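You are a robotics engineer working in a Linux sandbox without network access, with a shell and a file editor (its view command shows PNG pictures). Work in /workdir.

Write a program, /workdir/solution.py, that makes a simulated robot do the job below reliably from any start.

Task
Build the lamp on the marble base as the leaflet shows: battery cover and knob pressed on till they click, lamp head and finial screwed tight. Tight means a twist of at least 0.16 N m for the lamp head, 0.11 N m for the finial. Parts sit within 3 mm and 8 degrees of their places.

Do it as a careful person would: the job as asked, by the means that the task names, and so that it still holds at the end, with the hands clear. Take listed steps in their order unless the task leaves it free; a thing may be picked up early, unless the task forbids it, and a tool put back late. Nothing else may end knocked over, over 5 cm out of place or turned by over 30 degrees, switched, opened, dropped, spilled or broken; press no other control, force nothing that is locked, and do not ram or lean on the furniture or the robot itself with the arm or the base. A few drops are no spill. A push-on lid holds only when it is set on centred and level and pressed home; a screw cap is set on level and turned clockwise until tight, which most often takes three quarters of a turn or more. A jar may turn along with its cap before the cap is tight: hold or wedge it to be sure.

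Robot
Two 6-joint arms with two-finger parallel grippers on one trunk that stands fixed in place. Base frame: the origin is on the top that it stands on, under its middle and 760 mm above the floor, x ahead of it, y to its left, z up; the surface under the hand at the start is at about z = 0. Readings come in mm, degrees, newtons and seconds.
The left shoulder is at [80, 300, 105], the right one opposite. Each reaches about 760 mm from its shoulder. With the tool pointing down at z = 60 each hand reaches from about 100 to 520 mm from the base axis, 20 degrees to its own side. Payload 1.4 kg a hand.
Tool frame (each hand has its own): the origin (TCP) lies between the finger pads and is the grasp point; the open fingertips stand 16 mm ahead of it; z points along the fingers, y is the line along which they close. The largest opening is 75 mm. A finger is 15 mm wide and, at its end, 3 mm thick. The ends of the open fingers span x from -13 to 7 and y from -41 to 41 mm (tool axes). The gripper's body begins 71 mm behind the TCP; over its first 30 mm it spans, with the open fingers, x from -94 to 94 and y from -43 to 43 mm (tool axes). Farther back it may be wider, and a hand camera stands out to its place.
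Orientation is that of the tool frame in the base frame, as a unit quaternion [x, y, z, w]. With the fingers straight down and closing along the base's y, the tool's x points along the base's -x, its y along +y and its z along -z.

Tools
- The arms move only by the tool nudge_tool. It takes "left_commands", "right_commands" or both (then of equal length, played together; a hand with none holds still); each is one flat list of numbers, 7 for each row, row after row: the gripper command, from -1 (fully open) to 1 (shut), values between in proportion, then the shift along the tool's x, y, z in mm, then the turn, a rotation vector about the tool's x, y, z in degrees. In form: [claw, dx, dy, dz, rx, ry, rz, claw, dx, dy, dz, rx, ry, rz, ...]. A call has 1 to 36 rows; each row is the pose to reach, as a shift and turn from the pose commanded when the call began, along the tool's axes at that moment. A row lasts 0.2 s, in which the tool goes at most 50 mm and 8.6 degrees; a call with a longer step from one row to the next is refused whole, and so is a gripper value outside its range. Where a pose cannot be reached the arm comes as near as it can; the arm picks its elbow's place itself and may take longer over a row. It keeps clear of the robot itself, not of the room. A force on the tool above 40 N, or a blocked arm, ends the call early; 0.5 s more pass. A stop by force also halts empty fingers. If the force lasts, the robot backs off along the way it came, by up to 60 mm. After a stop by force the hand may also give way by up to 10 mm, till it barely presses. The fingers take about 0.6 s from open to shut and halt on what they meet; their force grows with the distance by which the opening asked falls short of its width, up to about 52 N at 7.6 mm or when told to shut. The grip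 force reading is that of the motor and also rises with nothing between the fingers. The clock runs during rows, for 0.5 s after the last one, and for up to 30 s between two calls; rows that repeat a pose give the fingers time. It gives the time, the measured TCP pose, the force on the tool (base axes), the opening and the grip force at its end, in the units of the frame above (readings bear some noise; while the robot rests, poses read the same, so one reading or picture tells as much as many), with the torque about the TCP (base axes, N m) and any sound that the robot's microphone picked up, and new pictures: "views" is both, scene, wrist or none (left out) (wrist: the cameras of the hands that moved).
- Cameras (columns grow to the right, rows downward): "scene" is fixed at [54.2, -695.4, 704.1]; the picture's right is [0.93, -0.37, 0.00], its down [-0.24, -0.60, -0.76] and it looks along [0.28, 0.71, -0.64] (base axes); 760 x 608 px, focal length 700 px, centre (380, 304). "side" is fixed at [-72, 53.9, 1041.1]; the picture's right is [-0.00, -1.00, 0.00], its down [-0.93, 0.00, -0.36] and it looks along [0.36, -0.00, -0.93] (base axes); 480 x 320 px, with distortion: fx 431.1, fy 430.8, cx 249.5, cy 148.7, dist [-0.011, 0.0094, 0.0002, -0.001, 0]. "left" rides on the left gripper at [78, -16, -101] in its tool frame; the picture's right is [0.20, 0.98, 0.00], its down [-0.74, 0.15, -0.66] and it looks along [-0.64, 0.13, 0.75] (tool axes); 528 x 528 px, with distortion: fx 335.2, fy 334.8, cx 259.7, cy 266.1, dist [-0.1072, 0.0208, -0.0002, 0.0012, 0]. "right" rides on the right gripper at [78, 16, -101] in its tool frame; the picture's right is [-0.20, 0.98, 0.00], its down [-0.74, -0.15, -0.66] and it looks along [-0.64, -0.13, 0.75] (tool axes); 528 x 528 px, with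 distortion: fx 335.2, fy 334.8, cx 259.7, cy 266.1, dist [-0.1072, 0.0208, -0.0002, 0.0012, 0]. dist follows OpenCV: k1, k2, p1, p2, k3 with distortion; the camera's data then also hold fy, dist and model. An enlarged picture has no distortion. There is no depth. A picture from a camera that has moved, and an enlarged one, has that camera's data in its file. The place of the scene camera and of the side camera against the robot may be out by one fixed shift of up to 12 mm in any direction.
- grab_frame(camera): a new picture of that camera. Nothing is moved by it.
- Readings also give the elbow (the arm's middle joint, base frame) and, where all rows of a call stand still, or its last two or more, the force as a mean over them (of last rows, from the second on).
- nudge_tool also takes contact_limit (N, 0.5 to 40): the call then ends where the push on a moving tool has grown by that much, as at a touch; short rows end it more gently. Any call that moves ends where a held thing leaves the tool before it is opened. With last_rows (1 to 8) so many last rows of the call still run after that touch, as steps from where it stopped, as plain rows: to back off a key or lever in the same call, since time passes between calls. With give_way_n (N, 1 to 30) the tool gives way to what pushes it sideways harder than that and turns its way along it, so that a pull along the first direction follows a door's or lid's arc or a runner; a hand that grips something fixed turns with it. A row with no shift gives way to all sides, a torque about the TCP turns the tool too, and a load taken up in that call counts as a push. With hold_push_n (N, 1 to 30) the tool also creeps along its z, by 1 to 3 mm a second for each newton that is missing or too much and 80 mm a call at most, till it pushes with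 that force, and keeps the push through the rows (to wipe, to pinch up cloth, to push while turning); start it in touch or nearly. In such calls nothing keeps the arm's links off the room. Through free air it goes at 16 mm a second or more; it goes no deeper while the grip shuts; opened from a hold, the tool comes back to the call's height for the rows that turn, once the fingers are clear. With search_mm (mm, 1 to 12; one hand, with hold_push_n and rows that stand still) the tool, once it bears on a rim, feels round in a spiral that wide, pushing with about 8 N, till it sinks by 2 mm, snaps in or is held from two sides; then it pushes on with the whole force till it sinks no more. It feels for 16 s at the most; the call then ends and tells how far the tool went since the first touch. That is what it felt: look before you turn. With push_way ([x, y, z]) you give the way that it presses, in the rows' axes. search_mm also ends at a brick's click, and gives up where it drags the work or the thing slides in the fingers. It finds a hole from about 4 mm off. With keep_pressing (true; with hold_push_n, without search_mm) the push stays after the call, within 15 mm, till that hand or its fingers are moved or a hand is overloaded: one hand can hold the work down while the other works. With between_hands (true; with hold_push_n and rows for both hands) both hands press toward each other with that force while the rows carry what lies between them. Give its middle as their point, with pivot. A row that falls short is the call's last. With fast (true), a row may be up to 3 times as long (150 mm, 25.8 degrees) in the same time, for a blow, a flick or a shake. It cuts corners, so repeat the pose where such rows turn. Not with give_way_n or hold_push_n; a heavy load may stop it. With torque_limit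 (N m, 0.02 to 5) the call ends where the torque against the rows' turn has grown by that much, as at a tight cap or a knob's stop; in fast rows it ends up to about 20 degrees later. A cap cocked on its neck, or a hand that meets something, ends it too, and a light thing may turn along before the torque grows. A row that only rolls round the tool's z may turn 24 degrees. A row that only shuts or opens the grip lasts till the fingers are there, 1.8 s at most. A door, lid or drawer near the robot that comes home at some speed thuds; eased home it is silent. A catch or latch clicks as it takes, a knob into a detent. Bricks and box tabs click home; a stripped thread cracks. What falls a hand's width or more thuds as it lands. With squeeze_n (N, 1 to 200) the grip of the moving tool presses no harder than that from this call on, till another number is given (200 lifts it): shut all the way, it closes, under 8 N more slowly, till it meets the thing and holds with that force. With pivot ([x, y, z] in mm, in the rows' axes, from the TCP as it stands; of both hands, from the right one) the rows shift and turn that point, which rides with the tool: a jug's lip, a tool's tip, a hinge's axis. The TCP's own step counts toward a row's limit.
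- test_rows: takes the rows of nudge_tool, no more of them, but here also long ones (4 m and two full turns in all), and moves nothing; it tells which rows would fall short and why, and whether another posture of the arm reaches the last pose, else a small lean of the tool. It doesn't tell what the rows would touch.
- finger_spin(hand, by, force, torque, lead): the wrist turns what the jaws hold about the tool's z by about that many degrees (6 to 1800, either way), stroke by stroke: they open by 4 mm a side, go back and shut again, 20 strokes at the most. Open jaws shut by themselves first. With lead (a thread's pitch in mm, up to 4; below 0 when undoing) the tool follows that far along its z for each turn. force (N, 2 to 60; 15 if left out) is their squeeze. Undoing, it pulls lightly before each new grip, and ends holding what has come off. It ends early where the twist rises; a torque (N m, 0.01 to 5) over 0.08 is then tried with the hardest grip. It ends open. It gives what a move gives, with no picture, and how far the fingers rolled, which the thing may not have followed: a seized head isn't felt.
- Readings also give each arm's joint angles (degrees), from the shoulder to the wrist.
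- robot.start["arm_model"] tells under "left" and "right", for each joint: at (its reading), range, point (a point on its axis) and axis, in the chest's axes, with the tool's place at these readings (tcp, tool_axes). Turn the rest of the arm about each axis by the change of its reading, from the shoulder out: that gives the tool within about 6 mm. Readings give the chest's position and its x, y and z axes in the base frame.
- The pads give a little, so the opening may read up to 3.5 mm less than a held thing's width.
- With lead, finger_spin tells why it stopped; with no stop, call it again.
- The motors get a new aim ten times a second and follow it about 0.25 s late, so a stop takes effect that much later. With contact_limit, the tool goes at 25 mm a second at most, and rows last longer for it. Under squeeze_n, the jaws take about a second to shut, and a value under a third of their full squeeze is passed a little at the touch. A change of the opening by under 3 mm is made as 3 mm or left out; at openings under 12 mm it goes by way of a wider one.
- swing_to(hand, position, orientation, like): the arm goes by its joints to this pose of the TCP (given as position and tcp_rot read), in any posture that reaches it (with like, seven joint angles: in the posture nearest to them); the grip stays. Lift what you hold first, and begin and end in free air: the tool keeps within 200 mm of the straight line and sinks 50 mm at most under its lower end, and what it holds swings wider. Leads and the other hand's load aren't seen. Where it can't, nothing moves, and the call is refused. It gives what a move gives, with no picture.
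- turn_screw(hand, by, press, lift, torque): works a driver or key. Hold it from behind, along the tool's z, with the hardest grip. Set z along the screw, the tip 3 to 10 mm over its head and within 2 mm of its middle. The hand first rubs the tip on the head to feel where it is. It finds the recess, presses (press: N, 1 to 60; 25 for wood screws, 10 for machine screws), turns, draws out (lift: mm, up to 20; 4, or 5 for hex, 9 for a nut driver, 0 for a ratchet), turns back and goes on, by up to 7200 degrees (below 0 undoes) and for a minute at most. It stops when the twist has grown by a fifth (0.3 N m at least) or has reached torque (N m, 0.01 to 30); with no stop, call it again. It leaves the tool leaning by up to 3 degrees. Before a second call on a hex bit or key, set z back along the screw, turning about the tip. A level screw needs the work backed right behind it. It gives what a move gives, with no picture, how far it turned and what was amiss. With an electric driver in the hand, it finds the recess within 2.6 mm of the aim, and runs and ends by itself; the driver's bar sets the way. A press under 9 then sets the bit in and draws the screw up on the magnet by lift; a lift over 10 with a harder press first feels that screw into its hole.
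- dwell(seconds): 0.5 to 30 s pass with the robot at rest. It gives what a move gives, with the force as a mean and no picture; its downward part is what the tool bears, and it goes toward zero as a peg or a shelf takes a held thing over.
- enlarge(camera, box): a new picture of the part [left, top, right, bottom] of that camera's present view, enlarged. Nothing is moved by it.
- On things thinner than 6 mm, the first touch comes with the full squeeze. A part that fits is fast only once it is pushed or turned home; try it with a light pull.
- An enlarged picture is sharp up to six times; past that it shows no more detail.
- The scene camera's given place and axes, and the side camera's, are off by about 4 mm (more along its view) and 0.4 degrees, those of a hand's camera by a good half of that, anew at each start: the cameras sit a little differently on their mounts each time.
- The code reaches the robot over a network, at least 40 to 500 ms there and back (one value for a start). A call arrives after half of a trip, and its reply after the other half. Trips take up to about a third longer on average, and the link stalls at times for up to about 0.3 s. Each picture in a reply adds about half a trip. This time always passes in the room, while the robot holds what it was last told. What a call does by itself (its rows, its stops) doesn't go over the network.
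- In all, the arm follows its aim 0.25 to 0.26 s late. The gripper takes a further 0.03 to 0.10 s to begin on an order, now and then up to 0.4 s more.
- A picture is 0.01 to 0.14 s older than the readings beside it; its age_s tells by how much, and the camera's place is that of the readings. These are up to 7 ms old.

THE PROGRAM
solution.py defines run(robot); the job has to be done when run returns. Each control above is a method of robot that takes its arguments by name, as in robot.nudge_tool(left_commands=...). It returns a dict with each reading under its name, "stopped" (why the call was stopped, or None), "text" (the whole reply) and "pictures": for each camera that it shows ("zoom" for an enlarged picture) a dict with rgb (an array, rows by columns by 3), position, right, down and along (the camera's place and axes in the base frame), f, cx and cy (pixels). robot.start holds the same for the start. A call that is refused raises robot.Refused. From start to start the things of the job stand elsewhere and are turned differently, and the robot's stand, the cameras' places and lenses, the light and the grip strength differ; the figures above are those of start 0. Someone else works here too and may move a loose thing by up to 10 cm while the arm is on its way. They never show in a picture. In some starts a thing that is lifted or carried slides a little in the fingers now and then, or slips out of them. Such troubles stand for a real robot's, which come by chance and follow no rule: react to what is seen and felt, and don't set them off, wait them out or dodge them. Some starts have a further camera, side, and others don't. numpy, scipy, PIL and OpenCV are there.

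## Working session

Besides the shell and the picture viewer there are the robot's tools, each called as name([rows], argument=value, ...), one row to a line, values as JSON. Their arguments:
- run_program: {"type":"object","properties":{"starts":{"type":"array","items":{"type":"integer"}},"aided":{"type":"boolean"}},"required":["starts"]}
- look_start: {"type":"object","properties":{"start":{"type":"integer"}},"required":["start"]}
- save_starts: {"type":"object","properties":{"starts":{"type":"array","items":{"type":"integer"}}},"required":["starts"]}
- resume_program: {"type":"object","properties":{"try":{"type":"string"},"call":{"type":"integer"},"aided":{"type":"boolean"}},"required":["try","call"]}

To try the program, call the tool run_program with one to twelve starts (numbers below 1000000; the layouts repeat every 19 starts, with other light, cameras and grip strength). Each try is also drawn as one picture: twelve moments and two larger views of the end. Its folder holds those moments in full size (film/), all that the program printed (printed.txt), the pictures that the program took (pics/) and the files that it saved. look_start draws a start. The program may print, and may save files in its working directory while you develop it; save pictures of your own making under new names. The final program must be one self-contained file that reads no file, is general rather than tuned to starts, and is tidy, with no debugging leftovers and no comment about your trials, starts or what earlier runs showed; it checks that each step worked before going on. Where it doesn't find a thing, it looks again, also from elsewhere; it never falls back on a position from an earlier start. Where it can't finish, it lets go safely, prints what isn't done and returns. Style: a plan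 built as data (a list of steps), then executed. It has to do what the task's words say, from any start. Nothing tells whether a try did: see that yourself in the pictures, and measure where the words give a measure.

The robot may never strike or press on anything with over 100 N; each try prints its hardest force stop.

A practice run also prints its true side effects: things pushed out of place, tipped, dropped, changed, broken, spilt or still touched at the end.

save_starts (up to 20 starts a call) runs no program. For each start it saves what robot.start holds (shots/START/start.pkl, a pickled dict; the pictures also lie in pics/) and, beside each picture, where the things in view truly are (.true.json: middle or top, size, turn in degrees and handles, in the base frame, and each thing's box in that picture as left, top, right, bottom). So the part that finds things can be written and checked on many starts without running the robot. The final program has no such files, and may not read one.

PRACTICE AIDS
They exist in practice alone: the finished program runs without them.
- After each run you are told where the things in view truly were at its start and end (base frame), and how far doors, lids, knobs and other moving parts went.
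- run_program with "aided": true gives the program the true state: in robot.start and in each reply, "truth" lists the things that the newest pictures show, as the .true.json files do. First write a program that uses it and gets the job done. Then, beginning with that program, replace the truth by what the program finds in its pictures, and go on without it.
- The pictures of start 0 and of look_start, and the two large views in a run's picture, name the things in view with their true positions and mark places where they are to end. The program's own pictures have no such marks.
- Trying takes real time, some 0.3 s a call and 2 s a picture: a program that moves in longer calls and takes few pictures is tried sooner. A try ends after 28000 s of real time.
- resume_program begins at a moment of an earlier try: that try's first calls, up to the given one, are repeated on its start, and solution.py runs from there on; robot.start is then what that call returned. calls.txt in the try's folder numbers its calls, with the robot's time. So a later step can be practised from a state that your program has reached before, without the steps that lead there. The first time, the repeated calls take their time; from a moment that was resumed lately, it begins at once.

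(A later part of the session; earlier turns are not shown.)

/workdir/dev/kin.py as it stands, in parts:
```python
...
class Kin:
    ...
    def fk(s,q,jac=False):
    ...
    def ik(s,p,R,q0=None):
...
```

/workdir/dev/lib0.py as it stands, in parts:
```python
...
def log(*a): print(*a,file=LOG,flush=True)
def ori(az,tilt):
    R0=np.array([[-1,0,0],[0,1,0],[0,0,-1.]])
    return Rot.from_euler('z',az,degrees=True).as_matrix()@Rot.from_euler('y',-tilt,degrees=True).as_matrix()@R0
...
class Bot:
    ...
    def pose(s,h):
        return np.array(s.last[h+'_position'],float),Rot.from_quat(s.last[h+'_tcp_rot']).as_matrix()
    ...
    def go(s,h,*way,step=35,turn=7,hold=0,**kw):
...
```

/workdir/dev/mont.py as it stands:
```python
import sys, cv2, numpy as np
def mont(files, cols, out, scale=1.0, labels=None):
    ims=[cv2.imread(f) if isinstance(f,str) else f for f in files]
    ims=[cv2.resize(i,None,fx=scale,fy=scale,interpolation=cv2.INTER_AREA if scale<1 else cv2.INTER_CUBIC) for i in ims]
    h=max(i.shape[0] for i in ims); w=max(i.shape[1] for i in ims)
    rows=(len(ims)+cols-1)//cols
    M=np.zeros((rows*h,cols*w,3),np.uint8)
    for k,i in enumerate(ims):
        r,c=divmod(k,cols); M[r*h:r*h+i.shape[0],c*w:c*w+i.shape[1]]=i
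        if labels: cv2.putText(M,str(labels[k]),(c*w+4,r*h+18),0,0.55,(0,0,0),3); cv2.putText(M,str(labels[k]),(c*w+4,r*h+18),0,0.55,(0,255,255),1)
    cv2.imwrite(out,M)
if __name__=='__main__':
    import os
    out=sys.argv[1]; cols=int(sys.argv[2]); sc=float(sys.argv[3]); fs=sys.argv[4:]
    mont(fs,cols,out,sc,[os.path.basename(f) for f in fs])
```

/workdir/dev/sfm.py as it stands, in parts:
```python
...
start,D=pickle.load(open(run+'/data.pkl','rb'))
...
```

```bash
cd /workdir; cat > dev/ident.py <<'E'
import sys; sys.path.insert(0,'dev')
from kin import *
from scipy.optimize import least_squares
np.set_printoptions(precision=2,suppress=True,linewidth=200)
def grav(k,q):
    p,R,Jm,P=k.fk(q,True); A=Jm[3:].T/150
    M=[(1,1.24,(P[1]+P[2])/2),(2,0.85,(P[2]+P[3])/2),(3,.46,(P[3]+P[4])/2),(4,.35,P[5]),(5,.55,p+R@[-42,0,-90])]
    return np.array([sum(np.cross(c-P[j],[0,0,-9.81*m])@A[j] for l,m,c in M if l>=j)/1000 for j in range(6)])
for run in sys.argv[1:]:
    am,V,X=pickle.load(open(run+'/sfm.pkl','rb'))
    K={h:Kin(am[h]) for h in am}
    prev={}
    for v in V:
        k=K[v['h']];v['q']=np.array(v['q']);v['g']=grav(k,v['q'])
        p,R,Jm,_=k.fk(v['q'],True);v['Jm']=Jm;v['p']=p
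        v['tau']=Jm[:3].T@np.array(v['r'][v['h']+'_mean force'])/1000+Jm[3:].T@np.array(v['r'][v['h']+'_torque'])/150
        v['dir']=np.sign(v['q']-prev.get(v['h'],k.at))[J];prev[v['h']]=v['q']
        v['Rt']=Rot.from_quat(v['r'][v['h']+'_tcp_rot']).as_matrix()
    V=[v for v in V if v['no']>=40]
    print(run,len(V),'fk-vs-read',np.abs([v['p']-v['r'][v['h']+'_position'] for v in V]).max(0), 'grav',V[3]['g'],V[5]['g'])
    for name,use in[('mount',[]),('offs',['o']),('offs+grav',['o','g']),('offs+grav+dir',['o','g','d']),('offs+grav+sign',['o','g','s']),('all',['o','g','s','d'])]:
        def res(x,show=False):
            S=Rot.from_rotvec(np.radians(x[3:6])).as_matrix();out=[]
            for v in V:
                y=x[7:].reshape(2,5,6)[int(v['h']=='right')]
                dq=('o' in use)*y[1]+('g' in use)*x[7:].reshape(2,5,6)[0,2]*v['g']+('d' in use)*y[3]*v['dir']+('s' in use)*y[4]*np.tanh(v['g']/0.03)
                tw=v['Jm']@np.radians(dq);Q=Rot.from_rotvec(tw[3:]/150).as_matrix()
                t=v['p']+tw[:3]+Q@(v['t0']-v['p']+v['Rt']@y[0,:3]);R=Q@v['R0']@Rot.from_rotvec(np.radians(y[0,3:])).as_matrix()
                tt=S@(v['t']-[350,0,200])*(1+x[6]/100)+[350,0,200]+x[:3]
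                out.append(np.r_[tt-t,3*np.degrees(Rot.from_matrix(S@v['R']@R.T).as_rotvec())])
            out=np.array(out)
            if show: return out
            return np.r_[out.ravel(),x[:7]/20,(x[7:].reshape(2,5,6)/np.array([[2,2,2,.3,.3,.3]]+[[3]*6]*4)).ravel()*.5]
        r=least_squares(res,np.zeros(67),loss='soft_l1');o=res(r.x,True)
        print(name,'rms mm',np.sqrt((o[:,:3]**2).mean(0)),'deg',np.sqrt((o[:,3:]**2).mean(0))/3,'sim',r.x[:7])
        if name in('offs+grav','all'):
            y=r.x[7:].reshape(2,5,6);print('   grav',y[0,2])
            for a in(0,1):print('   ',y[a,0],y[a,1],y[a,3],y[a,4])
E
python3 dev/ident.py runs/006_start0 runs/006_start5
```

```text
runs/006_start0 35 fk-vs-read [0.59 0.58 0.5 ] grav [0.   5.81 4.63 0.31 0.09 0.  ] [ 0.    3.45  5.2   0.81  0.05 -0.  ]
mount rms mm [1.18 1.35 0.76] deg [0.84 0.27 0.2 ] sim [ 1.95 -0.87 -3.38 -0.34  0.67  0.65  0.8 ]
offs rms mm [0.44 0.73 0.69] deg [0.11 0.12 0.21] sim [-0.7  -6.89 -3.56 -0.44  0.84 -0.23  0.85]
offs+grav rms mm [0.51 0.64 0.55] deg [0.1  0.09 0.2 ] sim [-1.42 -6.94 -6.78 -0.41  0.93 -0.23  0.88]
   grav [-0.    0.06 -0.21  0.75  1.13  0.  ]
    [ 1.24  2.36  1.77 -0.3   0.11 -0.05] [ 1.06 -0.3   1.67 -1.33 -0.14  1.01] [-0.  0.  0.  0.  0.  0.] [-0. -0. -0. -0. -0.  0.]
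    [ 0.42 -0.56  0.72  0.02  0.08  0.08] [-1.28 -0.22  2.31  0.92 -0.51 -1.11] [0. 0. 0. 0. 0. 0.] [0. 0. 0. 0. 0. 0.]
offs+grav+dir rms mm [0.32 0.5  0.42] deg [0.08 0.1  0.07] sim [-1.28 -6.17 -4.26 -0.44  0.91 -0.17  0.58]
offs+grav+sign rms mm [0.51 0.64 0.54] deg [0.1  0.09 0.19] sim [-1.42 -6.95 -6.83 -0.42  0.92 -0.23  0.87]
all rms mm [0.31 0.5  0.42] deg [0.08 0.1  0.07] sim [-1.28 -6.16 -4.26 -0.45  0.9  -0.17  0.57]
   grav [-0.    0.02 -0.21  0.62  0.74 -0.02]
    [ 0.56  2.28  0.99 -0.44  0.1  -0.04] [ 1.   -0.05  0.66 -0.49 -0.16  1.03] [-0.16 -0.04 -0.11 -0.06 -0.09 -0.1 ] [ 0.   -0.05  0.66 -0.49  0.1  -0.76]
    [-0.18 -0.48 -0.47 -0.01  0.07  0.07] [-1.05  0.09  0.89  0.56 -0.43 -1.01] [-0.18 -0.07 -0.05 -0.07 -0.14 -0.13] [-0.    0.09  0.89  0.65 -0.06  0.06]
runs/006_start5 38 fk-vs-read [0.52 0.43 0.59] grav [0.   5.82 4.63 0.32 0.09 0.  ] [0.   3.42 5.2  0.8  0.06 0.  ]
mount rms mm [2.03 1.98 1.95] deg [0.69 0.5  0.26] sim [-0.57  2.71  1.36  0.23 -0.59 -0.27 -1.03]
offs rms mm [0.38 0.66 0.54] deg [0.15 0.15 0.21] sim [ 6.59  9.36  1.91  0.99 -1.79  0.43 -0.88]
offs+grav rms mm [0.38 0.58 0.49] deg [0.12 0.1  0.21] sim [ 6.21  9.36 -1.42  1.01 -1.68  0.45 -0.83]
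   grav [-0.    0.05  0.06  0.62  1.5   0.03]
    [ 2.8  -0.47 -1.42 -0.01  0.    0.01] [-0.47  0.11  0.07 -1.26  1.39 -0.48] [ 0.  0.  0. -0. -0. -0.] [ 0.  0. -0.  0.  0.  0.]
    [-3.61  0.99  4.38 -0.18 -0.04 -0.04] [ 0.75  0.33 -0.52 -3.24 -0.16  1.1 ] [0. 0. 0. 0. 0. 0.] [0. 0. 0. 0. 0. 0.]
offs+grav+dir rms mm [0.36 0.54 0.45] deg [0.1  0.08 0.08] sim [ 6.6   9.42 -0.14  0.96 -1.67  0.44 -0.99]
offs+grav+sign rms mm [0.39 0.58 0.45] deg [0.12 0.09 0.2 ] sim [ 6.34  9.28 -1.34  1.01 -1.7   0.45 -0.81]
all rms mm [0.36 0.53 0.43] deg [0.1  0.08 0.07] sim [ 6.66  9.36 -0.16  0.97 -1.69  0.44 -0.99]
   grav [-0.    0.02  0.09  0.37  0.42  0.03]
    [ 2.36 -0.46 -2.31 -0.12  0.04  0.05] [-0.47  0.19 -0.09 -0.58  1.3  -0.5 ] [-0.16 -0.    0.   -0.   -0.12 -0.08] [ 0.    0.19 -0.09 -0.56  0.17 -0.24]
    [-4.11  0.94  3.17 -0.21 -0.07 -0.08] [ 0.78  0.3  -0.4  -3.25 -0.17  1.13] [-0.13 -0.02 -0.05 -0.05 -0.1  -0.09] [-0.    0.3  -0.4   0.13  0.08  1.28]
```

```bash
cd /workdir
cat dev/lib0.py > solution.py; sed -n '/^J=/,/^def ori/p' dev/kin.py | head -n -1 >> solution.py; cat >> solution.py <<'E'
import time
def run(robot):
    b=Bot(robot); D=[]; h='right'; t0=time.time()
    np.set_printoptions(precision=2)
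    k=Kin(robot.start['arm_model'][h])
    P=np.array([300,-150,220.]);R=ori(30,35)
    b.go(h,([390,-293,150],ori(0,10)),(P,R))
    q0,_,_=k.ik(P,R)
    def tell(tag,q):
        r=b.last;qq=np.array(r[h+'_joint angles']);p,RR,Jm,_=k.fk(qq,True)
        tau=Jm[:3].T@np.array(r.get(h+'_mean force',r[h+'_wrist_force']))/1000+Jm[3:].T@np.array(r[h+'_torque'])/150
        log('   ',tag,'cmd',(q-q0)[J],'got',(qq-q0)[J],'err',(qq-q)[J],'tau',tau)
    tell('first',q0)
    for i in range(3):
        b.last=robot.dwell(seconds=1); tell('dwell',q0)
    for s in (3,0,-3,0,.3,.6,.9,1.2,1.5,1.8,2.1,1.8,1.5,1.2,.9,.6,.3,0,-.3):
        q=q0.copy();q[J]+=s*np.array([1,1,-1,1,1,1])
        b.go(h,k.fk(q),hold=2); tell(s,q)
    b.last=robot.dwell(seconds=3); tell('dwell',q)
    for rep in range(2):
      for sg in (1,-1):
        q=q0.copy();q[J]+=sg*3*np.array([1,1,-1,1,1,1]); b.go(h,k.fk(q))
        way=[]
        for a in ([-2,1.6,-1.3,1,-.8,.6,-.4,.3,0] if rep==0 else [-1.5,-1.5,1.1,1.1,-.8,-.8,.5,.5,-.3,-.3,0]):
            q=q0.copy();q[J]+=sg*a*np.array([.6,.6,-.6,1.5,1,1]); way.append(k.fk(q))
        b.go(h,*way,hold=2); tell('dither',q0)
    log('wall',time.time()-t0)
E
```

```text
(no output)
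```

run_program(starts=[5])

```text
start 5: the program ran to its end; ended at 54 s after 32 calls; force stops 0; side effects: none; picture: runs/007_start5/film.png
truly, at the start (base frame, mm): column foot middle [256.0, -265.0, 11.0], turned 39.0 degrees; clear block middle [341.0, -421.0, 13.0], turned 157.0 degrees; spacer ring middle [314.0, -233.0, 10.0], turned -147.0 degrees; amber block middle [486.0, -188.0, 17.0], turned -86.0 degrees; spacer ring middle [367.0, -203.0, 10.0], turned -56.0 degrees; green block middle [425.0, -217.0, 15.0], turned -102.0 degrees; spacer ring middle [242.0, -206.0, 10.0], turned 24.0 degrees; red bead middle [471.0, -359.0, 15.0], turned 171.0 degrees; battery pack middle [253.0, 245.0, 16.0], turned -145.0 degrees; diffuser tube middle [223.0, 112.0, 26.0], turned -86.0 degrees; lampshade middle [412.0, 195.0, 49.0], turned -86.0 degrees; battery cover middle [289.0, 135.0, 13.0], turned 2.0 degrees; dimmer knob middle [292.0, 340.0, 9.0], turned -18.0 degrees; lamp head middle [476.0, -293.0, 19.0], turned -150.0 degrees; finial middle [187.0, 250.0, 17.0], turned -86.0 degrees; lamp parts tray middle [381.0, -268.0, 6.0], turned -86.0 degrees
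truly, at the end (base frame, mm): column foot middle [256.0, -265.0, 11.0], turned 39.0 degrees; clear block middle [341.0, -421.0, 13.0], turned 157.0 degrees; spacer ring middle [314.0, -233.0, 10.0], turned -147.0 degrees; amber block middle [486.0, -188.0, 17.0], turned -86.0 degrees; spacer ring middle [367.0, -203.0, 10.0], turned -56.0 degrees; green block middle [425.0, -217.0, 15.0], turned -102.0 degrees; spacer ring middle [242.0, -206.0, 10.0], turned 24.0 degrees; red bead middle [471.0, -359.0, 15.0], turned 171.0 degrees; battery pack middle [253.0, 245.0, 16.0], turned -145.0 degrees; diffuser tube middle [223.0, 112.0, 26.0], turned -86.0 degrees; lampshade middle [412.0, 195.0, 49.0], turned -86.0 degrees; battery cover middle [289.0, 135.0, 13.0], turned 2.0 degrees; dimmer knob middle [292.0, 340.0, 9.0], turned -18.0 degrees; lamp head middle [476.0, -293.0, 19.0], turned -150.0 degrees; finial middle [187.0, 250.0, 17.0], turned -86.0 degrees; lamp parts tray middle [338.0, 190.0, 6.0], turned -86.0 degrees
```

```bash
cd /workdir; grep -E '^   |wall' $(ls -d runs/*/ | tail -1)log.txt | cut -c1-200
```

```text
    first cmd [0. 0. 0. 0. 0. 0.] got [-0.35  0.41 -1.04  1.59 -1.56 -0.99] err [-0.35  0.41 -1.04  1.59 -1.56 -0.99] tau [ 0.31 -0.13 -0.74 -0.56 -0.14  0.02]
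    dwell cmd [0. 0. 0. 0. 0. 0.] got [-0.25  0.41 -0.94  1.19 -0.76 -0.79] err [-0.25  0.41 -0.94  1.19 -0.76 -0.79] tau [ 0.07 -0.24 -0.71 -0.38 -0.07 -0.07]
    dwell cmd [0. 0. 0. 0. 0. 0.] got [-0.25  0.41 -0.94  1.19 -0.76 -0.79] err [-0.25  0.41 -0.94  1.19 -0.76 -0.79] tau [-0.07 -0.38 -0.89 -0.48  0.01 -0.03]
    dwell cmd [0. 0. 0. 0. 0. 0.] got [-0.25  0.41 -0.94  1.19 -0.76 -0.79] err [-0.25  0.41 -0.94  1.19 -0.76 -0.79] tau [-0.11 -0.33 -0.78 -0.42  0.06 -0.07]
    3 cmd [ 3.  3. -3.  3.  3.  3.] got [ 2.65  2.41 -1.74  1.89  2.24  2.21] err [-0.35 -0.59  1.26 -1.11 -0.76 -0.79] tau [-0.14  0.33  0.87  0.48  0.05 -0.06]
    0 cmd [0. 0. 0. 0. 0. 0.] got [ 0.55  0.61 -0.94  1.29  0.94  0.71] err [ 0.55  0.61 -0.94  1.29  0.94  0.71] tau [ 0.27 -0.24 -0.77 -0.47 -0.15  0.1 ]
    -3 cmd [-3. -3.  3. -3. -3. -3.] got [-2.25 -2.69  2.36 -2.01 -1.76 -2.09] err [ 0.75  0.31 -0.64  0.99  1.24  0.91] tau [ 0.21 -0.26 -0.78 -0.48 -0.11  0.08]
    0 cmd [0. 0. 0. 0. 0. 0.] got [-0.55 -0.49  1.26 -1.31 -0.86 -0.99] err [-0.55 -0.49  1.26 -1.31 -0.86 -0.99] tau [-0.17  0.42  0.9   0.46  0.12 -0.09]
    0.3 cmd [ 0.3  0.3 -0.3  0.3  0.3  0.3] got [ 0.05 -0.19  0.96 -0.81 -0.26 -0.49] err [-0.25 -0.49  1.26 -1.11 -0.56 -0.79] tau [-0.16  0.34  0.97  0.57  0.08 -0.06]
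    0.6 cmd [ 0.6  0.6 -0.6  0.6  0.6  0.6] got [ 0.15 -0.09  0.76 -0.81 -0.16 -0.39] err [-0.45 -0.69  1.36 -1.41 -0.76 -0.99] tau [-0.18  0.38  1.05  0.63  0.09 -0.09]
    0.9 cmd [ 0.9  0.9 -0.9  0.9  0.9  0.9] got [ 0.55  0.51  0.26 -0.21  0.44  0.21] err [-0.35 -0.39  1.16 -1.11 -0.46 -0.69] tau [-0.28  0.35  0.99  0.6   0.14 -0.05]
    1.2 cmd [ 1.2  1.2 -1.2  1.2  1.2  1.2] got [ 0.55  0.51  0.16 -0.11  0.44  0.21] err [-0.65 -0.69  1.36 -1.31 -0.76 -0.99] tau [-0.17  0.41  1.04  0.58  0.05  0.03]
    1.5 cmd [ 1.5  1.5 -1.5  1.5  1.5  1.5] got [ 1.15  0.91 -0.24  0.39  0.84  0.81] err [-0.35 -0.59  1.26 -1.11 -0.66 -0.69] tau [-0.26  0.46  1.04  0.54  0.14 -0.09]
    1.8 cmd [ 1.8  1.8 -1.8  1.8  1.8  1.8] got [ 1.45  1.01 -0.24  0.39  1.24  1.01] err [-0.35 -0.79  1.56 -1.41 -0.56 -0.79] tau [-0.28  0.36  0.96  0.52  0.18 -0.12]
    2.1 cmd [ 2.1  2.1 -2.1  2.1  2.1  2.1] got [ 1.65  1.61 -0.84  0.89  1.24  1.31] err [-0.45 -0.49  1.26 -1.21 -0.86 -0.79] tau [-0.3   0.46  0.99  0.5   0.17 -0.11]
    1.8 cmd [ 1.8  1.8 -1.8  1.8  1.8  1.8] got [ 1.55  1.61 -0.74  0.89  1.24  1.31] err [-0.25 -0.19  1.06 -0.91 -0.56 -0.49] tau [-0.17  0.19  0.42  0.2   0.09 -0.03]
    1.5 cmd [ 1.5  1.5 -1.5  1.5  1.5  1.5] got [ 1.45  1.61 -0.74  0.89  1.24  1.31] err [-0.05  0.11  0.76 -0.61 -0.26 -0.19] tau [-0.    0.26  0.53  0.26 -0.01 -0.03]
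    1.2 cmd [ 1.2  1.2 -1.2  1.2  1.2  1.2] got [ 1.35  1.61 -0.74  0.89  1.14  1.21] err [ 0.15  0.41  0.46 -0.31 -0.06  0.01] tau [ 0.06  0.16  0.04 -0.09 -0.03  0.01]
    0.9 cmd [ 0.9  0.9 -0.9  0.9  0.9  0.9] got [ 1.35  1.51 -0.74  0.89  1.14  1.31] err [ 0.45  0.61  0.16 -0.01  0.24  0.41] tau [ 0.12  0.05 -0.24 -0.25 -0.1   0.05]
    0.6 cmd [ 0.6  0.6 -0.6  0.6  0.6  0.6] got [ 1.25  1.51 -0.74  0.89  1.14  1.21] err [ 0.65  0.91 -0.14  0.29  0.54  0.61] tau [ 0.2  -0.   -0.34 -0.31 -0.14  0.09]
    0.3 cmd [ 0.3  0.3 -0.3  0.3  0.3  0.3] got [ 0.95  0.81 -0.74  0.79  1.04  0.81] err [ 0.65  0.51 -0.44  0.49  0.74  0.51] tau [ 0.23 -0.22 -0.65 -0.41 -0.13  0.08]
    0 cmd [0. 0. 0. 0. 0. 0.] got [ 0.95  0.81 -0.74  0.79  1.04  0.81] err [ 0.95  0.81 -0.74  0.79  1.04  0.81] tau [ 0.26 -0.19 -0.64 -0.39 -0.12  0.05]
    -0.3 cmd [-0.3 -0.3  0.3 -0.3 -0.3 -0.3] got [ 0.35  0.71 -0.74  0.79  0.44  0.51] err [ 0.65  1.01 -1.04  1.09  0.74  0.81] tau [ 0.19 -0.35 -0.98 -0.59 -0.06  0.07]
    dwell cmd [-0.3 -0.3  0.3 -0.3 -0.3 -0.3] got [ 0.35  0.71 -0.74  0.79  0.44  0.51] err [ 0.65  1.01 -1.04  1.09  0.74  0.81] tau [ 0.2  -0.29 -0.9  -0.58 -0.1   0.08]
    dither cmd [0. 0. 0. 0. 0. 0.] got [ 0.05  0.21 -0.14  0.39  0.44  0.11] err [ 0.05  0.21 -0.14  0.39  0.44  0.11] tau [ 0.04 -0.1  -0.3  -0.12 -0.04  0.06]
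    dither cmd [0. 0. 0. 0. 0. 0.] got [-0.15 -0.19  1.06 -0.71 -0.36 -0.39] err [-0.15 -0.19  1.06 -0.71 -0.36 -0.39] tau [-0.12  0.28  0.45  0.16  0.06 -0.01]
    dither cmd [0. 0. 0. 0. 0. 0.] got [ 0.25  0.11 -0.14 -0.01  0.34  0.21] err [ 0.25  0.11 -0.14 -0.01  0.34  0.21] tau [-0.02 -0.05 -0.12 -0.09  0.    0.  ]
    dither cmd [0. 0. 0. 0. 0. 0.] got [ 0.15  0.31  0.86 -0.01  0.04 -0.19] err [ 0.15  0.31  0.86 -0.01  0.04 -0.19] tau [-0.03  0.27  0.4   0.16  0.02 -0.01]
wall 45.59278678894043
```

```bash
cd /workdir; ls -l --time-style=full-iso runs/006_start*/{log.txt,solution.py,pics/003_right.png} | cut -c30-; grep -c . runs/006_start0/log.txt; cut -c1-90 runs/006_start0/log.txt | sed -n '20,25p;44,47p'
cat dev/lib0.py > solution.py; sed -n '/^J=/,/^def ori/p' dev/kin.py | head -n -1 >> solution.py; cat >> solution.py <<'E'
import time
def run(robot):
    b=Bot(robot); D=[]; h='right'; t0=time.time()
    np.set_printoptions(precision=2)
    k=Kin(robot.start['arm_model'][h])
    P=np.array([300,-150,220.]);R=ori(30,35); b.grip[h]=1
    b.go(h,([390,-293,150],ori(0,10)),(P,R),hold=3)
    def qq():
        q=np.array(b.last[h+'_joint angles'])
        return q
    for n in (1,2):
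      for i,A in enumerate([.8,1,1.2,1.4,1.6,1.8,2,2.3,2.6,3]):
        for sg in (1,-1):
            q0=qq(); q=q0.copy(); q[J]+=sg*A*np.array([.6,.6,-1,1.1,.8,.8])
            b.go(h,*([k.fk(q)]*n),k.fk(q0),hold=1,step=49,turn=8.5)
            log('   ',n,A*sg,(qq()-q0)[J])
    R=ori(45,20)
    b.go(h,([260,-70,60],R),([260,-70,30],R),hold=2)
    for z in (20,10,0,-10,-20,-30,-40,-20,0,20,40):
        r=b.go(h,([260,-70,z],R),hold=3)
        qc,_,_=k.ik(*b.cmd[h],qq());p,_,Jm,_=k.fk(qq(),True);F=np.array(r[h+'_mean force'])
        log('   z',z,p,'dq',(qq()-qc)[J],'F',F,'JtF',Jm[:3].T@F/1000,r['stopped'])
    r=b.go(h,([260,-70,-10],R),contact_limit=3)
    log('   ',r['text'])
    r=b.go(h,([260,-70,60],R),hold=2);log('   ',b.pose(h)[0])
    r=b.go(h,([260,-70,30],R),hold=2);log('   ',b.pose(h)[0])
    log('wall',time.time()-t0)
E
```

```text
32 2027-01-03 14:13:53.340051716 +0000 runs/006_start0/log.txt
62 1970-01-01 00:00:00.000000000 +0000 runs/006_start0/pics/003_right.png
98 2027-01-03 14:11:26.229736792 +0000 runs/006_start0/solution.py
34 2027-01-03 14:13:50.136051860 +0000 runs/006_start5/log.txt
90 1970-01-01 00:00:00.000000000 +0000 runs/006_start5/pics/003_right.png
98 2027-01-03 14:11:26.298147436 +0000 runs/006_start5/solution.py
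47
20 right t 63.1 to [ 291.2 -286.1  172.8] err [ 0.1  4.5 -0.1] [0.5 1.1 1.2] F [1.5, 1.5, 
21 right t 68.2 to [233.7 -38.2 151.6] err [ 1.7 -3.6 -1.5] [-0.  -0.6 -1.1] F [-1.2, -2.9
22 right t 71.6 to [ 337.7 -197.1  147.5] err [-0.9  2.8 -0. ] [-0.   1.   1.2] F [1.3, 0.
23 right t 74.9 to [ 356.3 -184.7  119.8] err [-2.5 -1.2 -1.7] [-0.7 -0.5  1.1] F [-2.9, -
24 right t 77.7 to [ 300. -200.  220.] err [-1.  -0.3  1.3] [ 0.8  1.1 -2.2] F [1.4, -1.3,
25 right t 79.7 to [ 250. -330.  180.] err [6.8 0.  2.2] [-0.6 -1.3 -0.6] F [2.0, 1.3, 2.1
44 left t 138.2 to [364.6 281.9 168.6] err [-3.8 -3.4 -4.5] [-0.3  1.6 -1.4] F [1.0, -1.3,
45 left t 141.1 to [392.4  62.9 230.2] err [1.  2.1 2.4] [-0.3 -0.8  1.2] F [-2.4, 2.9, -3
46 left t 144.2 to [309.2 231.7 225.6] err [ 6.5  1.  -0. ] [ 0.6 -0.3  0.6] F [2.3, -0.4,
47 left t 146.6 to [248.1 262.1 200.9] err [ 5.8 -0.6  2.5] [-0.6 -0.9 -0.4] F [1.4, 0.3, 
```

run_program(starts=[5])

```text
start 5: the program ran to its end; ended at 87 s after 56 calls; force stops 1, the hardest at 44 N; side effects: none; picture: runs/008_start5/film.png
truly, at the start (base frame, mm): column foot middle [256.0, -265.0, 11.0], turned 39.0 degrees; clear block middle [341.0, -421.0, 13.0], turned 157.0 degrees; spacer ring middle [314.0, -233.0, 10.0], turned -147.0 degrees; amber block middle [486.0, -188.0, 17.0], turned -86.0 degrees; spacer ring middle [367.0, -203.0, 10.0], turned -56.0 degrees; green block middle [425.0, -217.0, 15.0], turned -102.0 degrees; spacer ring middle [242.0, -206.0, 10.0], turned 24.0 degrees; red bead middle [471.0, -359.0, 15.0], turned 171.0 degrees; battery pack middle [253.0, 245.0, 16.0], turned -145.0 degrees; diffuser tube middle [223.0, 112.0, 26.0], turned -86.0 degrees; lampshade middle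 [412.0, 195.0, 49.0], turned -86.0 degrees; battery cover middle [289.0, 135.0, 13.0], turned 2.0 degrees; dimmer knob middle [292.0, 340.0, 9.0], turned -18.0 degrees; lamp head middle [476.0, -293.0, 19.0], turned -150.0 degrees; finial middle [187.0, 250.0, 17.0], turned -86.0 degrees; lamp parts tray middle [381.0, -268.0, 6.0], turned -86.0 degrees
truly, at the end (base frame, mm): column foot middle [256.0, -265.0, 11.0], turned 39.0 degrees; clear block middle [341.0, -421.0, 13.0], turned 157.0 degrees; spacer ring middle [314.0, -233.0, 10.0], turned -147.0 degrees; amber block middle [486.0, -188.0, 17.0], turned -86.0 degrees; spacer ring middle [367.0, -203.0, 10.0], turned -56.0 degrees; green block middle [425.0, -217.0, 15.0], turned -102.0 degrees; spacer ring middle [242.0, -206.0, 10.0], turned 24.0 degrees; red bead middle [471.0, -359.0, 15.0], turned 171.0 degrees; battery pack middle [253.0, 245.0, 16.0], turned -145.0 degrees; diffuser tube middle [223.0, 112.0, 26.0], turned -86.0 degrees; lampshade middle [412.0, 195.0, 49.0], turned -86.0 degrees; battery cover middle [289.0, 135.0, 13.0], turned 2.0 degrees; dimmer knob middle [292.0, 340.0, 9.0], turned -18.0 degrees; lamp head middle [476.0, -293.0, 19.0], turned -150.0 degrees; finial middle [187.0, 250.0, 17.0], turned -86.0 degrees; marble lamp base middle [394.0, -32.0, 85.0], turned -85.0 degrees
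```

```bash
cd /workdir; grep -vE '^[0-9]+ right|^left|^chest' $(ls -d runs/*/ | tail -1)log.txt | cut -c1-220
```

```text
    1 0.8 [0.  0.  0.  0.1 0.  0. ]
    1 -0.8 [-0.1  0.   0.   0.   0.   0. ]
    1 1 [0.1 0.  0.  0.  0.1 0. ]
    1 -1 [-0.1  0.   0.   0.   0.   0. ]
    1 1.2 [0.2 0.  0.  0.  0.1 0. ]
    1 -1.2 [0. 0. 0. 0. 0. 0.]
    1 1.4 [-0.1  0.   0.   0.   0.1  0. ]
    1 -1.4 [-0.1  0.   0.   0.   0.  -0.1]
    1 1.6 [0. 0. 0. 0. 0. 0.]
    1 -1.6 [ 0.   0.   0.4 -0.1  0.  -0.2]
    1 1.8 [0.1 0.1 0.  0.  0.2 0.1]
    1 -1.8 [-0.1 -0.1  0.7 -0.2  0.  -0.3]
    1 2 [ 0.1  0.1 -0.1  0.1  0.2  0.2]
    1 -2 [ 0.   0.   0.6 -0.2  0.   0. ]
    1 2.3 [0.4 0.  0.  0.2 0.4 0.5]
    1 -2.3 [-0.2 -0.4  1.1 -0.5 -0.2 -0.4]
    1 2.6 [ 0.4  0.1 -0.3  0.3  0.3  0.5]
    1 -2.6 [-0.2 -0.3  1.2 -0.6 -0.3 -0.4]
    1 3 [ 0.6  0.4 -0.5  0.4  0.5  0.5]
    1 -3 [-0.4 -0.7  1.5 -0.7 -0.4 -0.6]
    2 0.8 [0.  0.  0.  0.  0.1 0.1]
    2 -0.8 [0. 0. 0. 0. 0. 0.]
    2 1 [0.2 0.  0.  0.  0.2 0.1]
    2 -1 [-0.1  0.   0.   0.  -0.1  0. ]
    2 1.2 [0.1 0.  0.  0.  0.2 0.1]
    2 -1.2 [ 0.   0.   0.3 -0.1  0.  -0.2]
    2 1.4 [0.2 0.2 0.  0.3 0.2 0.3]
    2 -1.4 [-0.4 -0.2  0.7 -0.2 -0.4 -0.6]
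    2 1.6 [ 0.1  0.1 -0.1  0.3  0.2  0.2]
    2 -1.6 [-0.2 -0.1  0.9 -0.4 -0.4 -0.5]
    2 1.8 [ 0.2  0.3 -0.2  0.4  0.2  0.3]
    2 -1.8 [-0.4 -0.1  0.8 -0.5 -0.5 -0.7]
    2 2 [ 0.1  0.4 -0.4  0.6  0.3  0.3]
    2 -2 [-0.4 -0.5  1.3 -0.7 -0.3 -0.7]
    2 2.3 [ 0.7  0.4 -0.7  0.9  0.7  0.7]
    2 -2.3 [-0.4 -0.4  1.2 -0.9 -0.5 -0.9]
    2 2.6 [ 0.1  0.5 -0.6  1.   0.5  0.3]
    2 -2.6 [-0.4 -0.5  1.5 -1.2 -0.5 -1. ]
    2 3 [ 0.5  0.8 -0.7  1.   0.9  0.5]
    2 -3 [-0.6 -0.8  1.4 -1.2 -0.8 -0.8]
   z 20 [262.13 -74.01  25.39] dq [-0.41 -1.07 -0.16  0.97  0.56 -0.56] F [ 0.44 -0.16  1.48] JtF [-0.13 -0.43 -0.46 -0.1   0.08 -0.02] None
   z 10 [263.2  -72.78  16.01] dq [-0.41 -0.92 -0.47  1.03  0.56 -0.56] F [ 0.01 -0.26  1.4 ] JtF [-0.06 -0.38 -0.31 -0.01  0.03 -0.01] None
   z 0 [263.21 -72.77  12.46] dq [-0.41 -1.77 -1.19  2.5   0.56 -0.56] F [-1.8  -2.51 11.2 ] JtF [-0.1  -2.91 -1.89  0.26  0.09 -0.03] None
   z -10 [262.93 -72.28  12.25] dq [-0.31 -3.12 -2.24  4.7   0.56 -0.56] F [-2.67 -3.63 17.8 ] JtF [-0.13 -4.66 -3.16  0.31  0.12 -0.04] None
   z -20 [262.75 -72.37  11.15] dq [-0.31 -4.47 -3.1   6.81  0.56 -0.46] F [-5.1  -6.44 25.16] JtF [-0.14 -6.4  -3.79  0.87  0.15 -0.05] None
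   z -30 [262.1  -73.11   9.1 ] dq [-0.31 -5.82 -3.78  8.95  0.56 -0.46] F [-7.73 -8.67 34.05] JtF [ 0.   -8.55 -4.88  1.31  0.09 -0.05] None
   z -40 [264.47 -73.76  12.72] dq [ 0.01  0.02 -0.05 -0.01  0.01  0.01] F [ -8.91 -10.57  38.97] JtF [-0.15 -9.83 -5.63  1.49  0.24 -0.09] stopped in row 3 (right hand): the force on the tool passed its limit at 44 N (t
   z -20 [263.36 -73.67   9.2 ] dq [-0.31 -4.37 -2.7   6.31  0.96 -0.66] F [-5.7  -9.32 26.43] JtF [-0.61 -6.48 -3.17  1.43  0.43 -0.13] None
   z 0 [263.61 -73.38  12.31] dq [-0.31 -2.27 -0.49  1.7   0.96 -0.66] F [-3.22 -6.24 14.02] JtF [-0.54 -3.36 -1.34  1.    0.35 -0.11] None
   z 20 [260.17 -74.32  15.21] dq [-0.31  0.03  1.14 -0.93  0.36 -0.36] F [-0.81 -2.02 -0.8 ] JtF [-0.22  0.41  0.94  0.53  0.12 -0.04] None
   z 40 [258.95 -75.73  27.87] dq [-0.31  1.53  1.08 -0.77  0.36 -0.36] F [ 0.48 -0.03 -1.62] JtF [-0.11  0.43  0.33 -0.02  0.06 -0.02] None
    time_s: 83.7
right_position: [261.1, -73.4, 13.4]
right_tcp_rot: [-0.376, 0.911, 0.06, 0.158]
right_wrist_force: [-0.7, -0.3, 3.7]
right_torque: [-0.03, 0.0, 0.01]
right_opening: 0.0
right_grip_force: 0.1
right_joint angles: [48.9, 4.2, 0.0, 126.4, 30.0, 91.9, 3.7]
right_elbow: [86.1, -270.0, 367.8]
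right joints allow a turn about the tool's z of: [120.0, -130.0]
stops so far: 1, the hardest at 44 N
stopped in row 2 (right hand): the force on the tool changed by as much as was asked; the commanded pose now lies on the row's line, as far along as the tool got
    [261.2 -72.4  52.4]
    [261.1 -72.1  35.1]
wall 75.99105167388916
```

```bash
cd /workdir
python3 - <<'E'
import sys; sys.path.insert(0,'dev')
from mont import mont
import pickle,numpy as np,cv2
ims=[]
for i in range(19):
    d=pickle.load(open(f'shots/{i}/start.pkl','rb'));c=d['pictures']['scene']
    xs=np.arange(750,50,-2.);ys=np.arange(750,-150,-2.)
    P=np.stack([*np.meshgrid(xs,ys,indexing='ij'),np.zeros((len(xs),len(ys)))],-1)-c['position']
    z=P@c['along'];u=c['cx']+c['f']*(P@c['right'])/z;v=c['cy']+c['f']*(P@c['down'])/z
    im=cv2.remap(c['rgb'][...,::-1].copy(),u.astype('f'),v.astype('f'),1)
    for x in range(100,750,100): cv2.line(im,(0,(750-x)//2),(450,(750-x)//2),(0,255,0) if x==400 else (255,255,0),1)
    for y in range(-100,750,100): cv2.line(im,((750-y)//2,0),((750-y)//2,350),(0,255,0) if y in(0,400) else (255,255,0),1)
    ims.append(im)
mont(ims,4,'dev/m.png',1,list(range(19)))
E
```

```text
(no output)
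```

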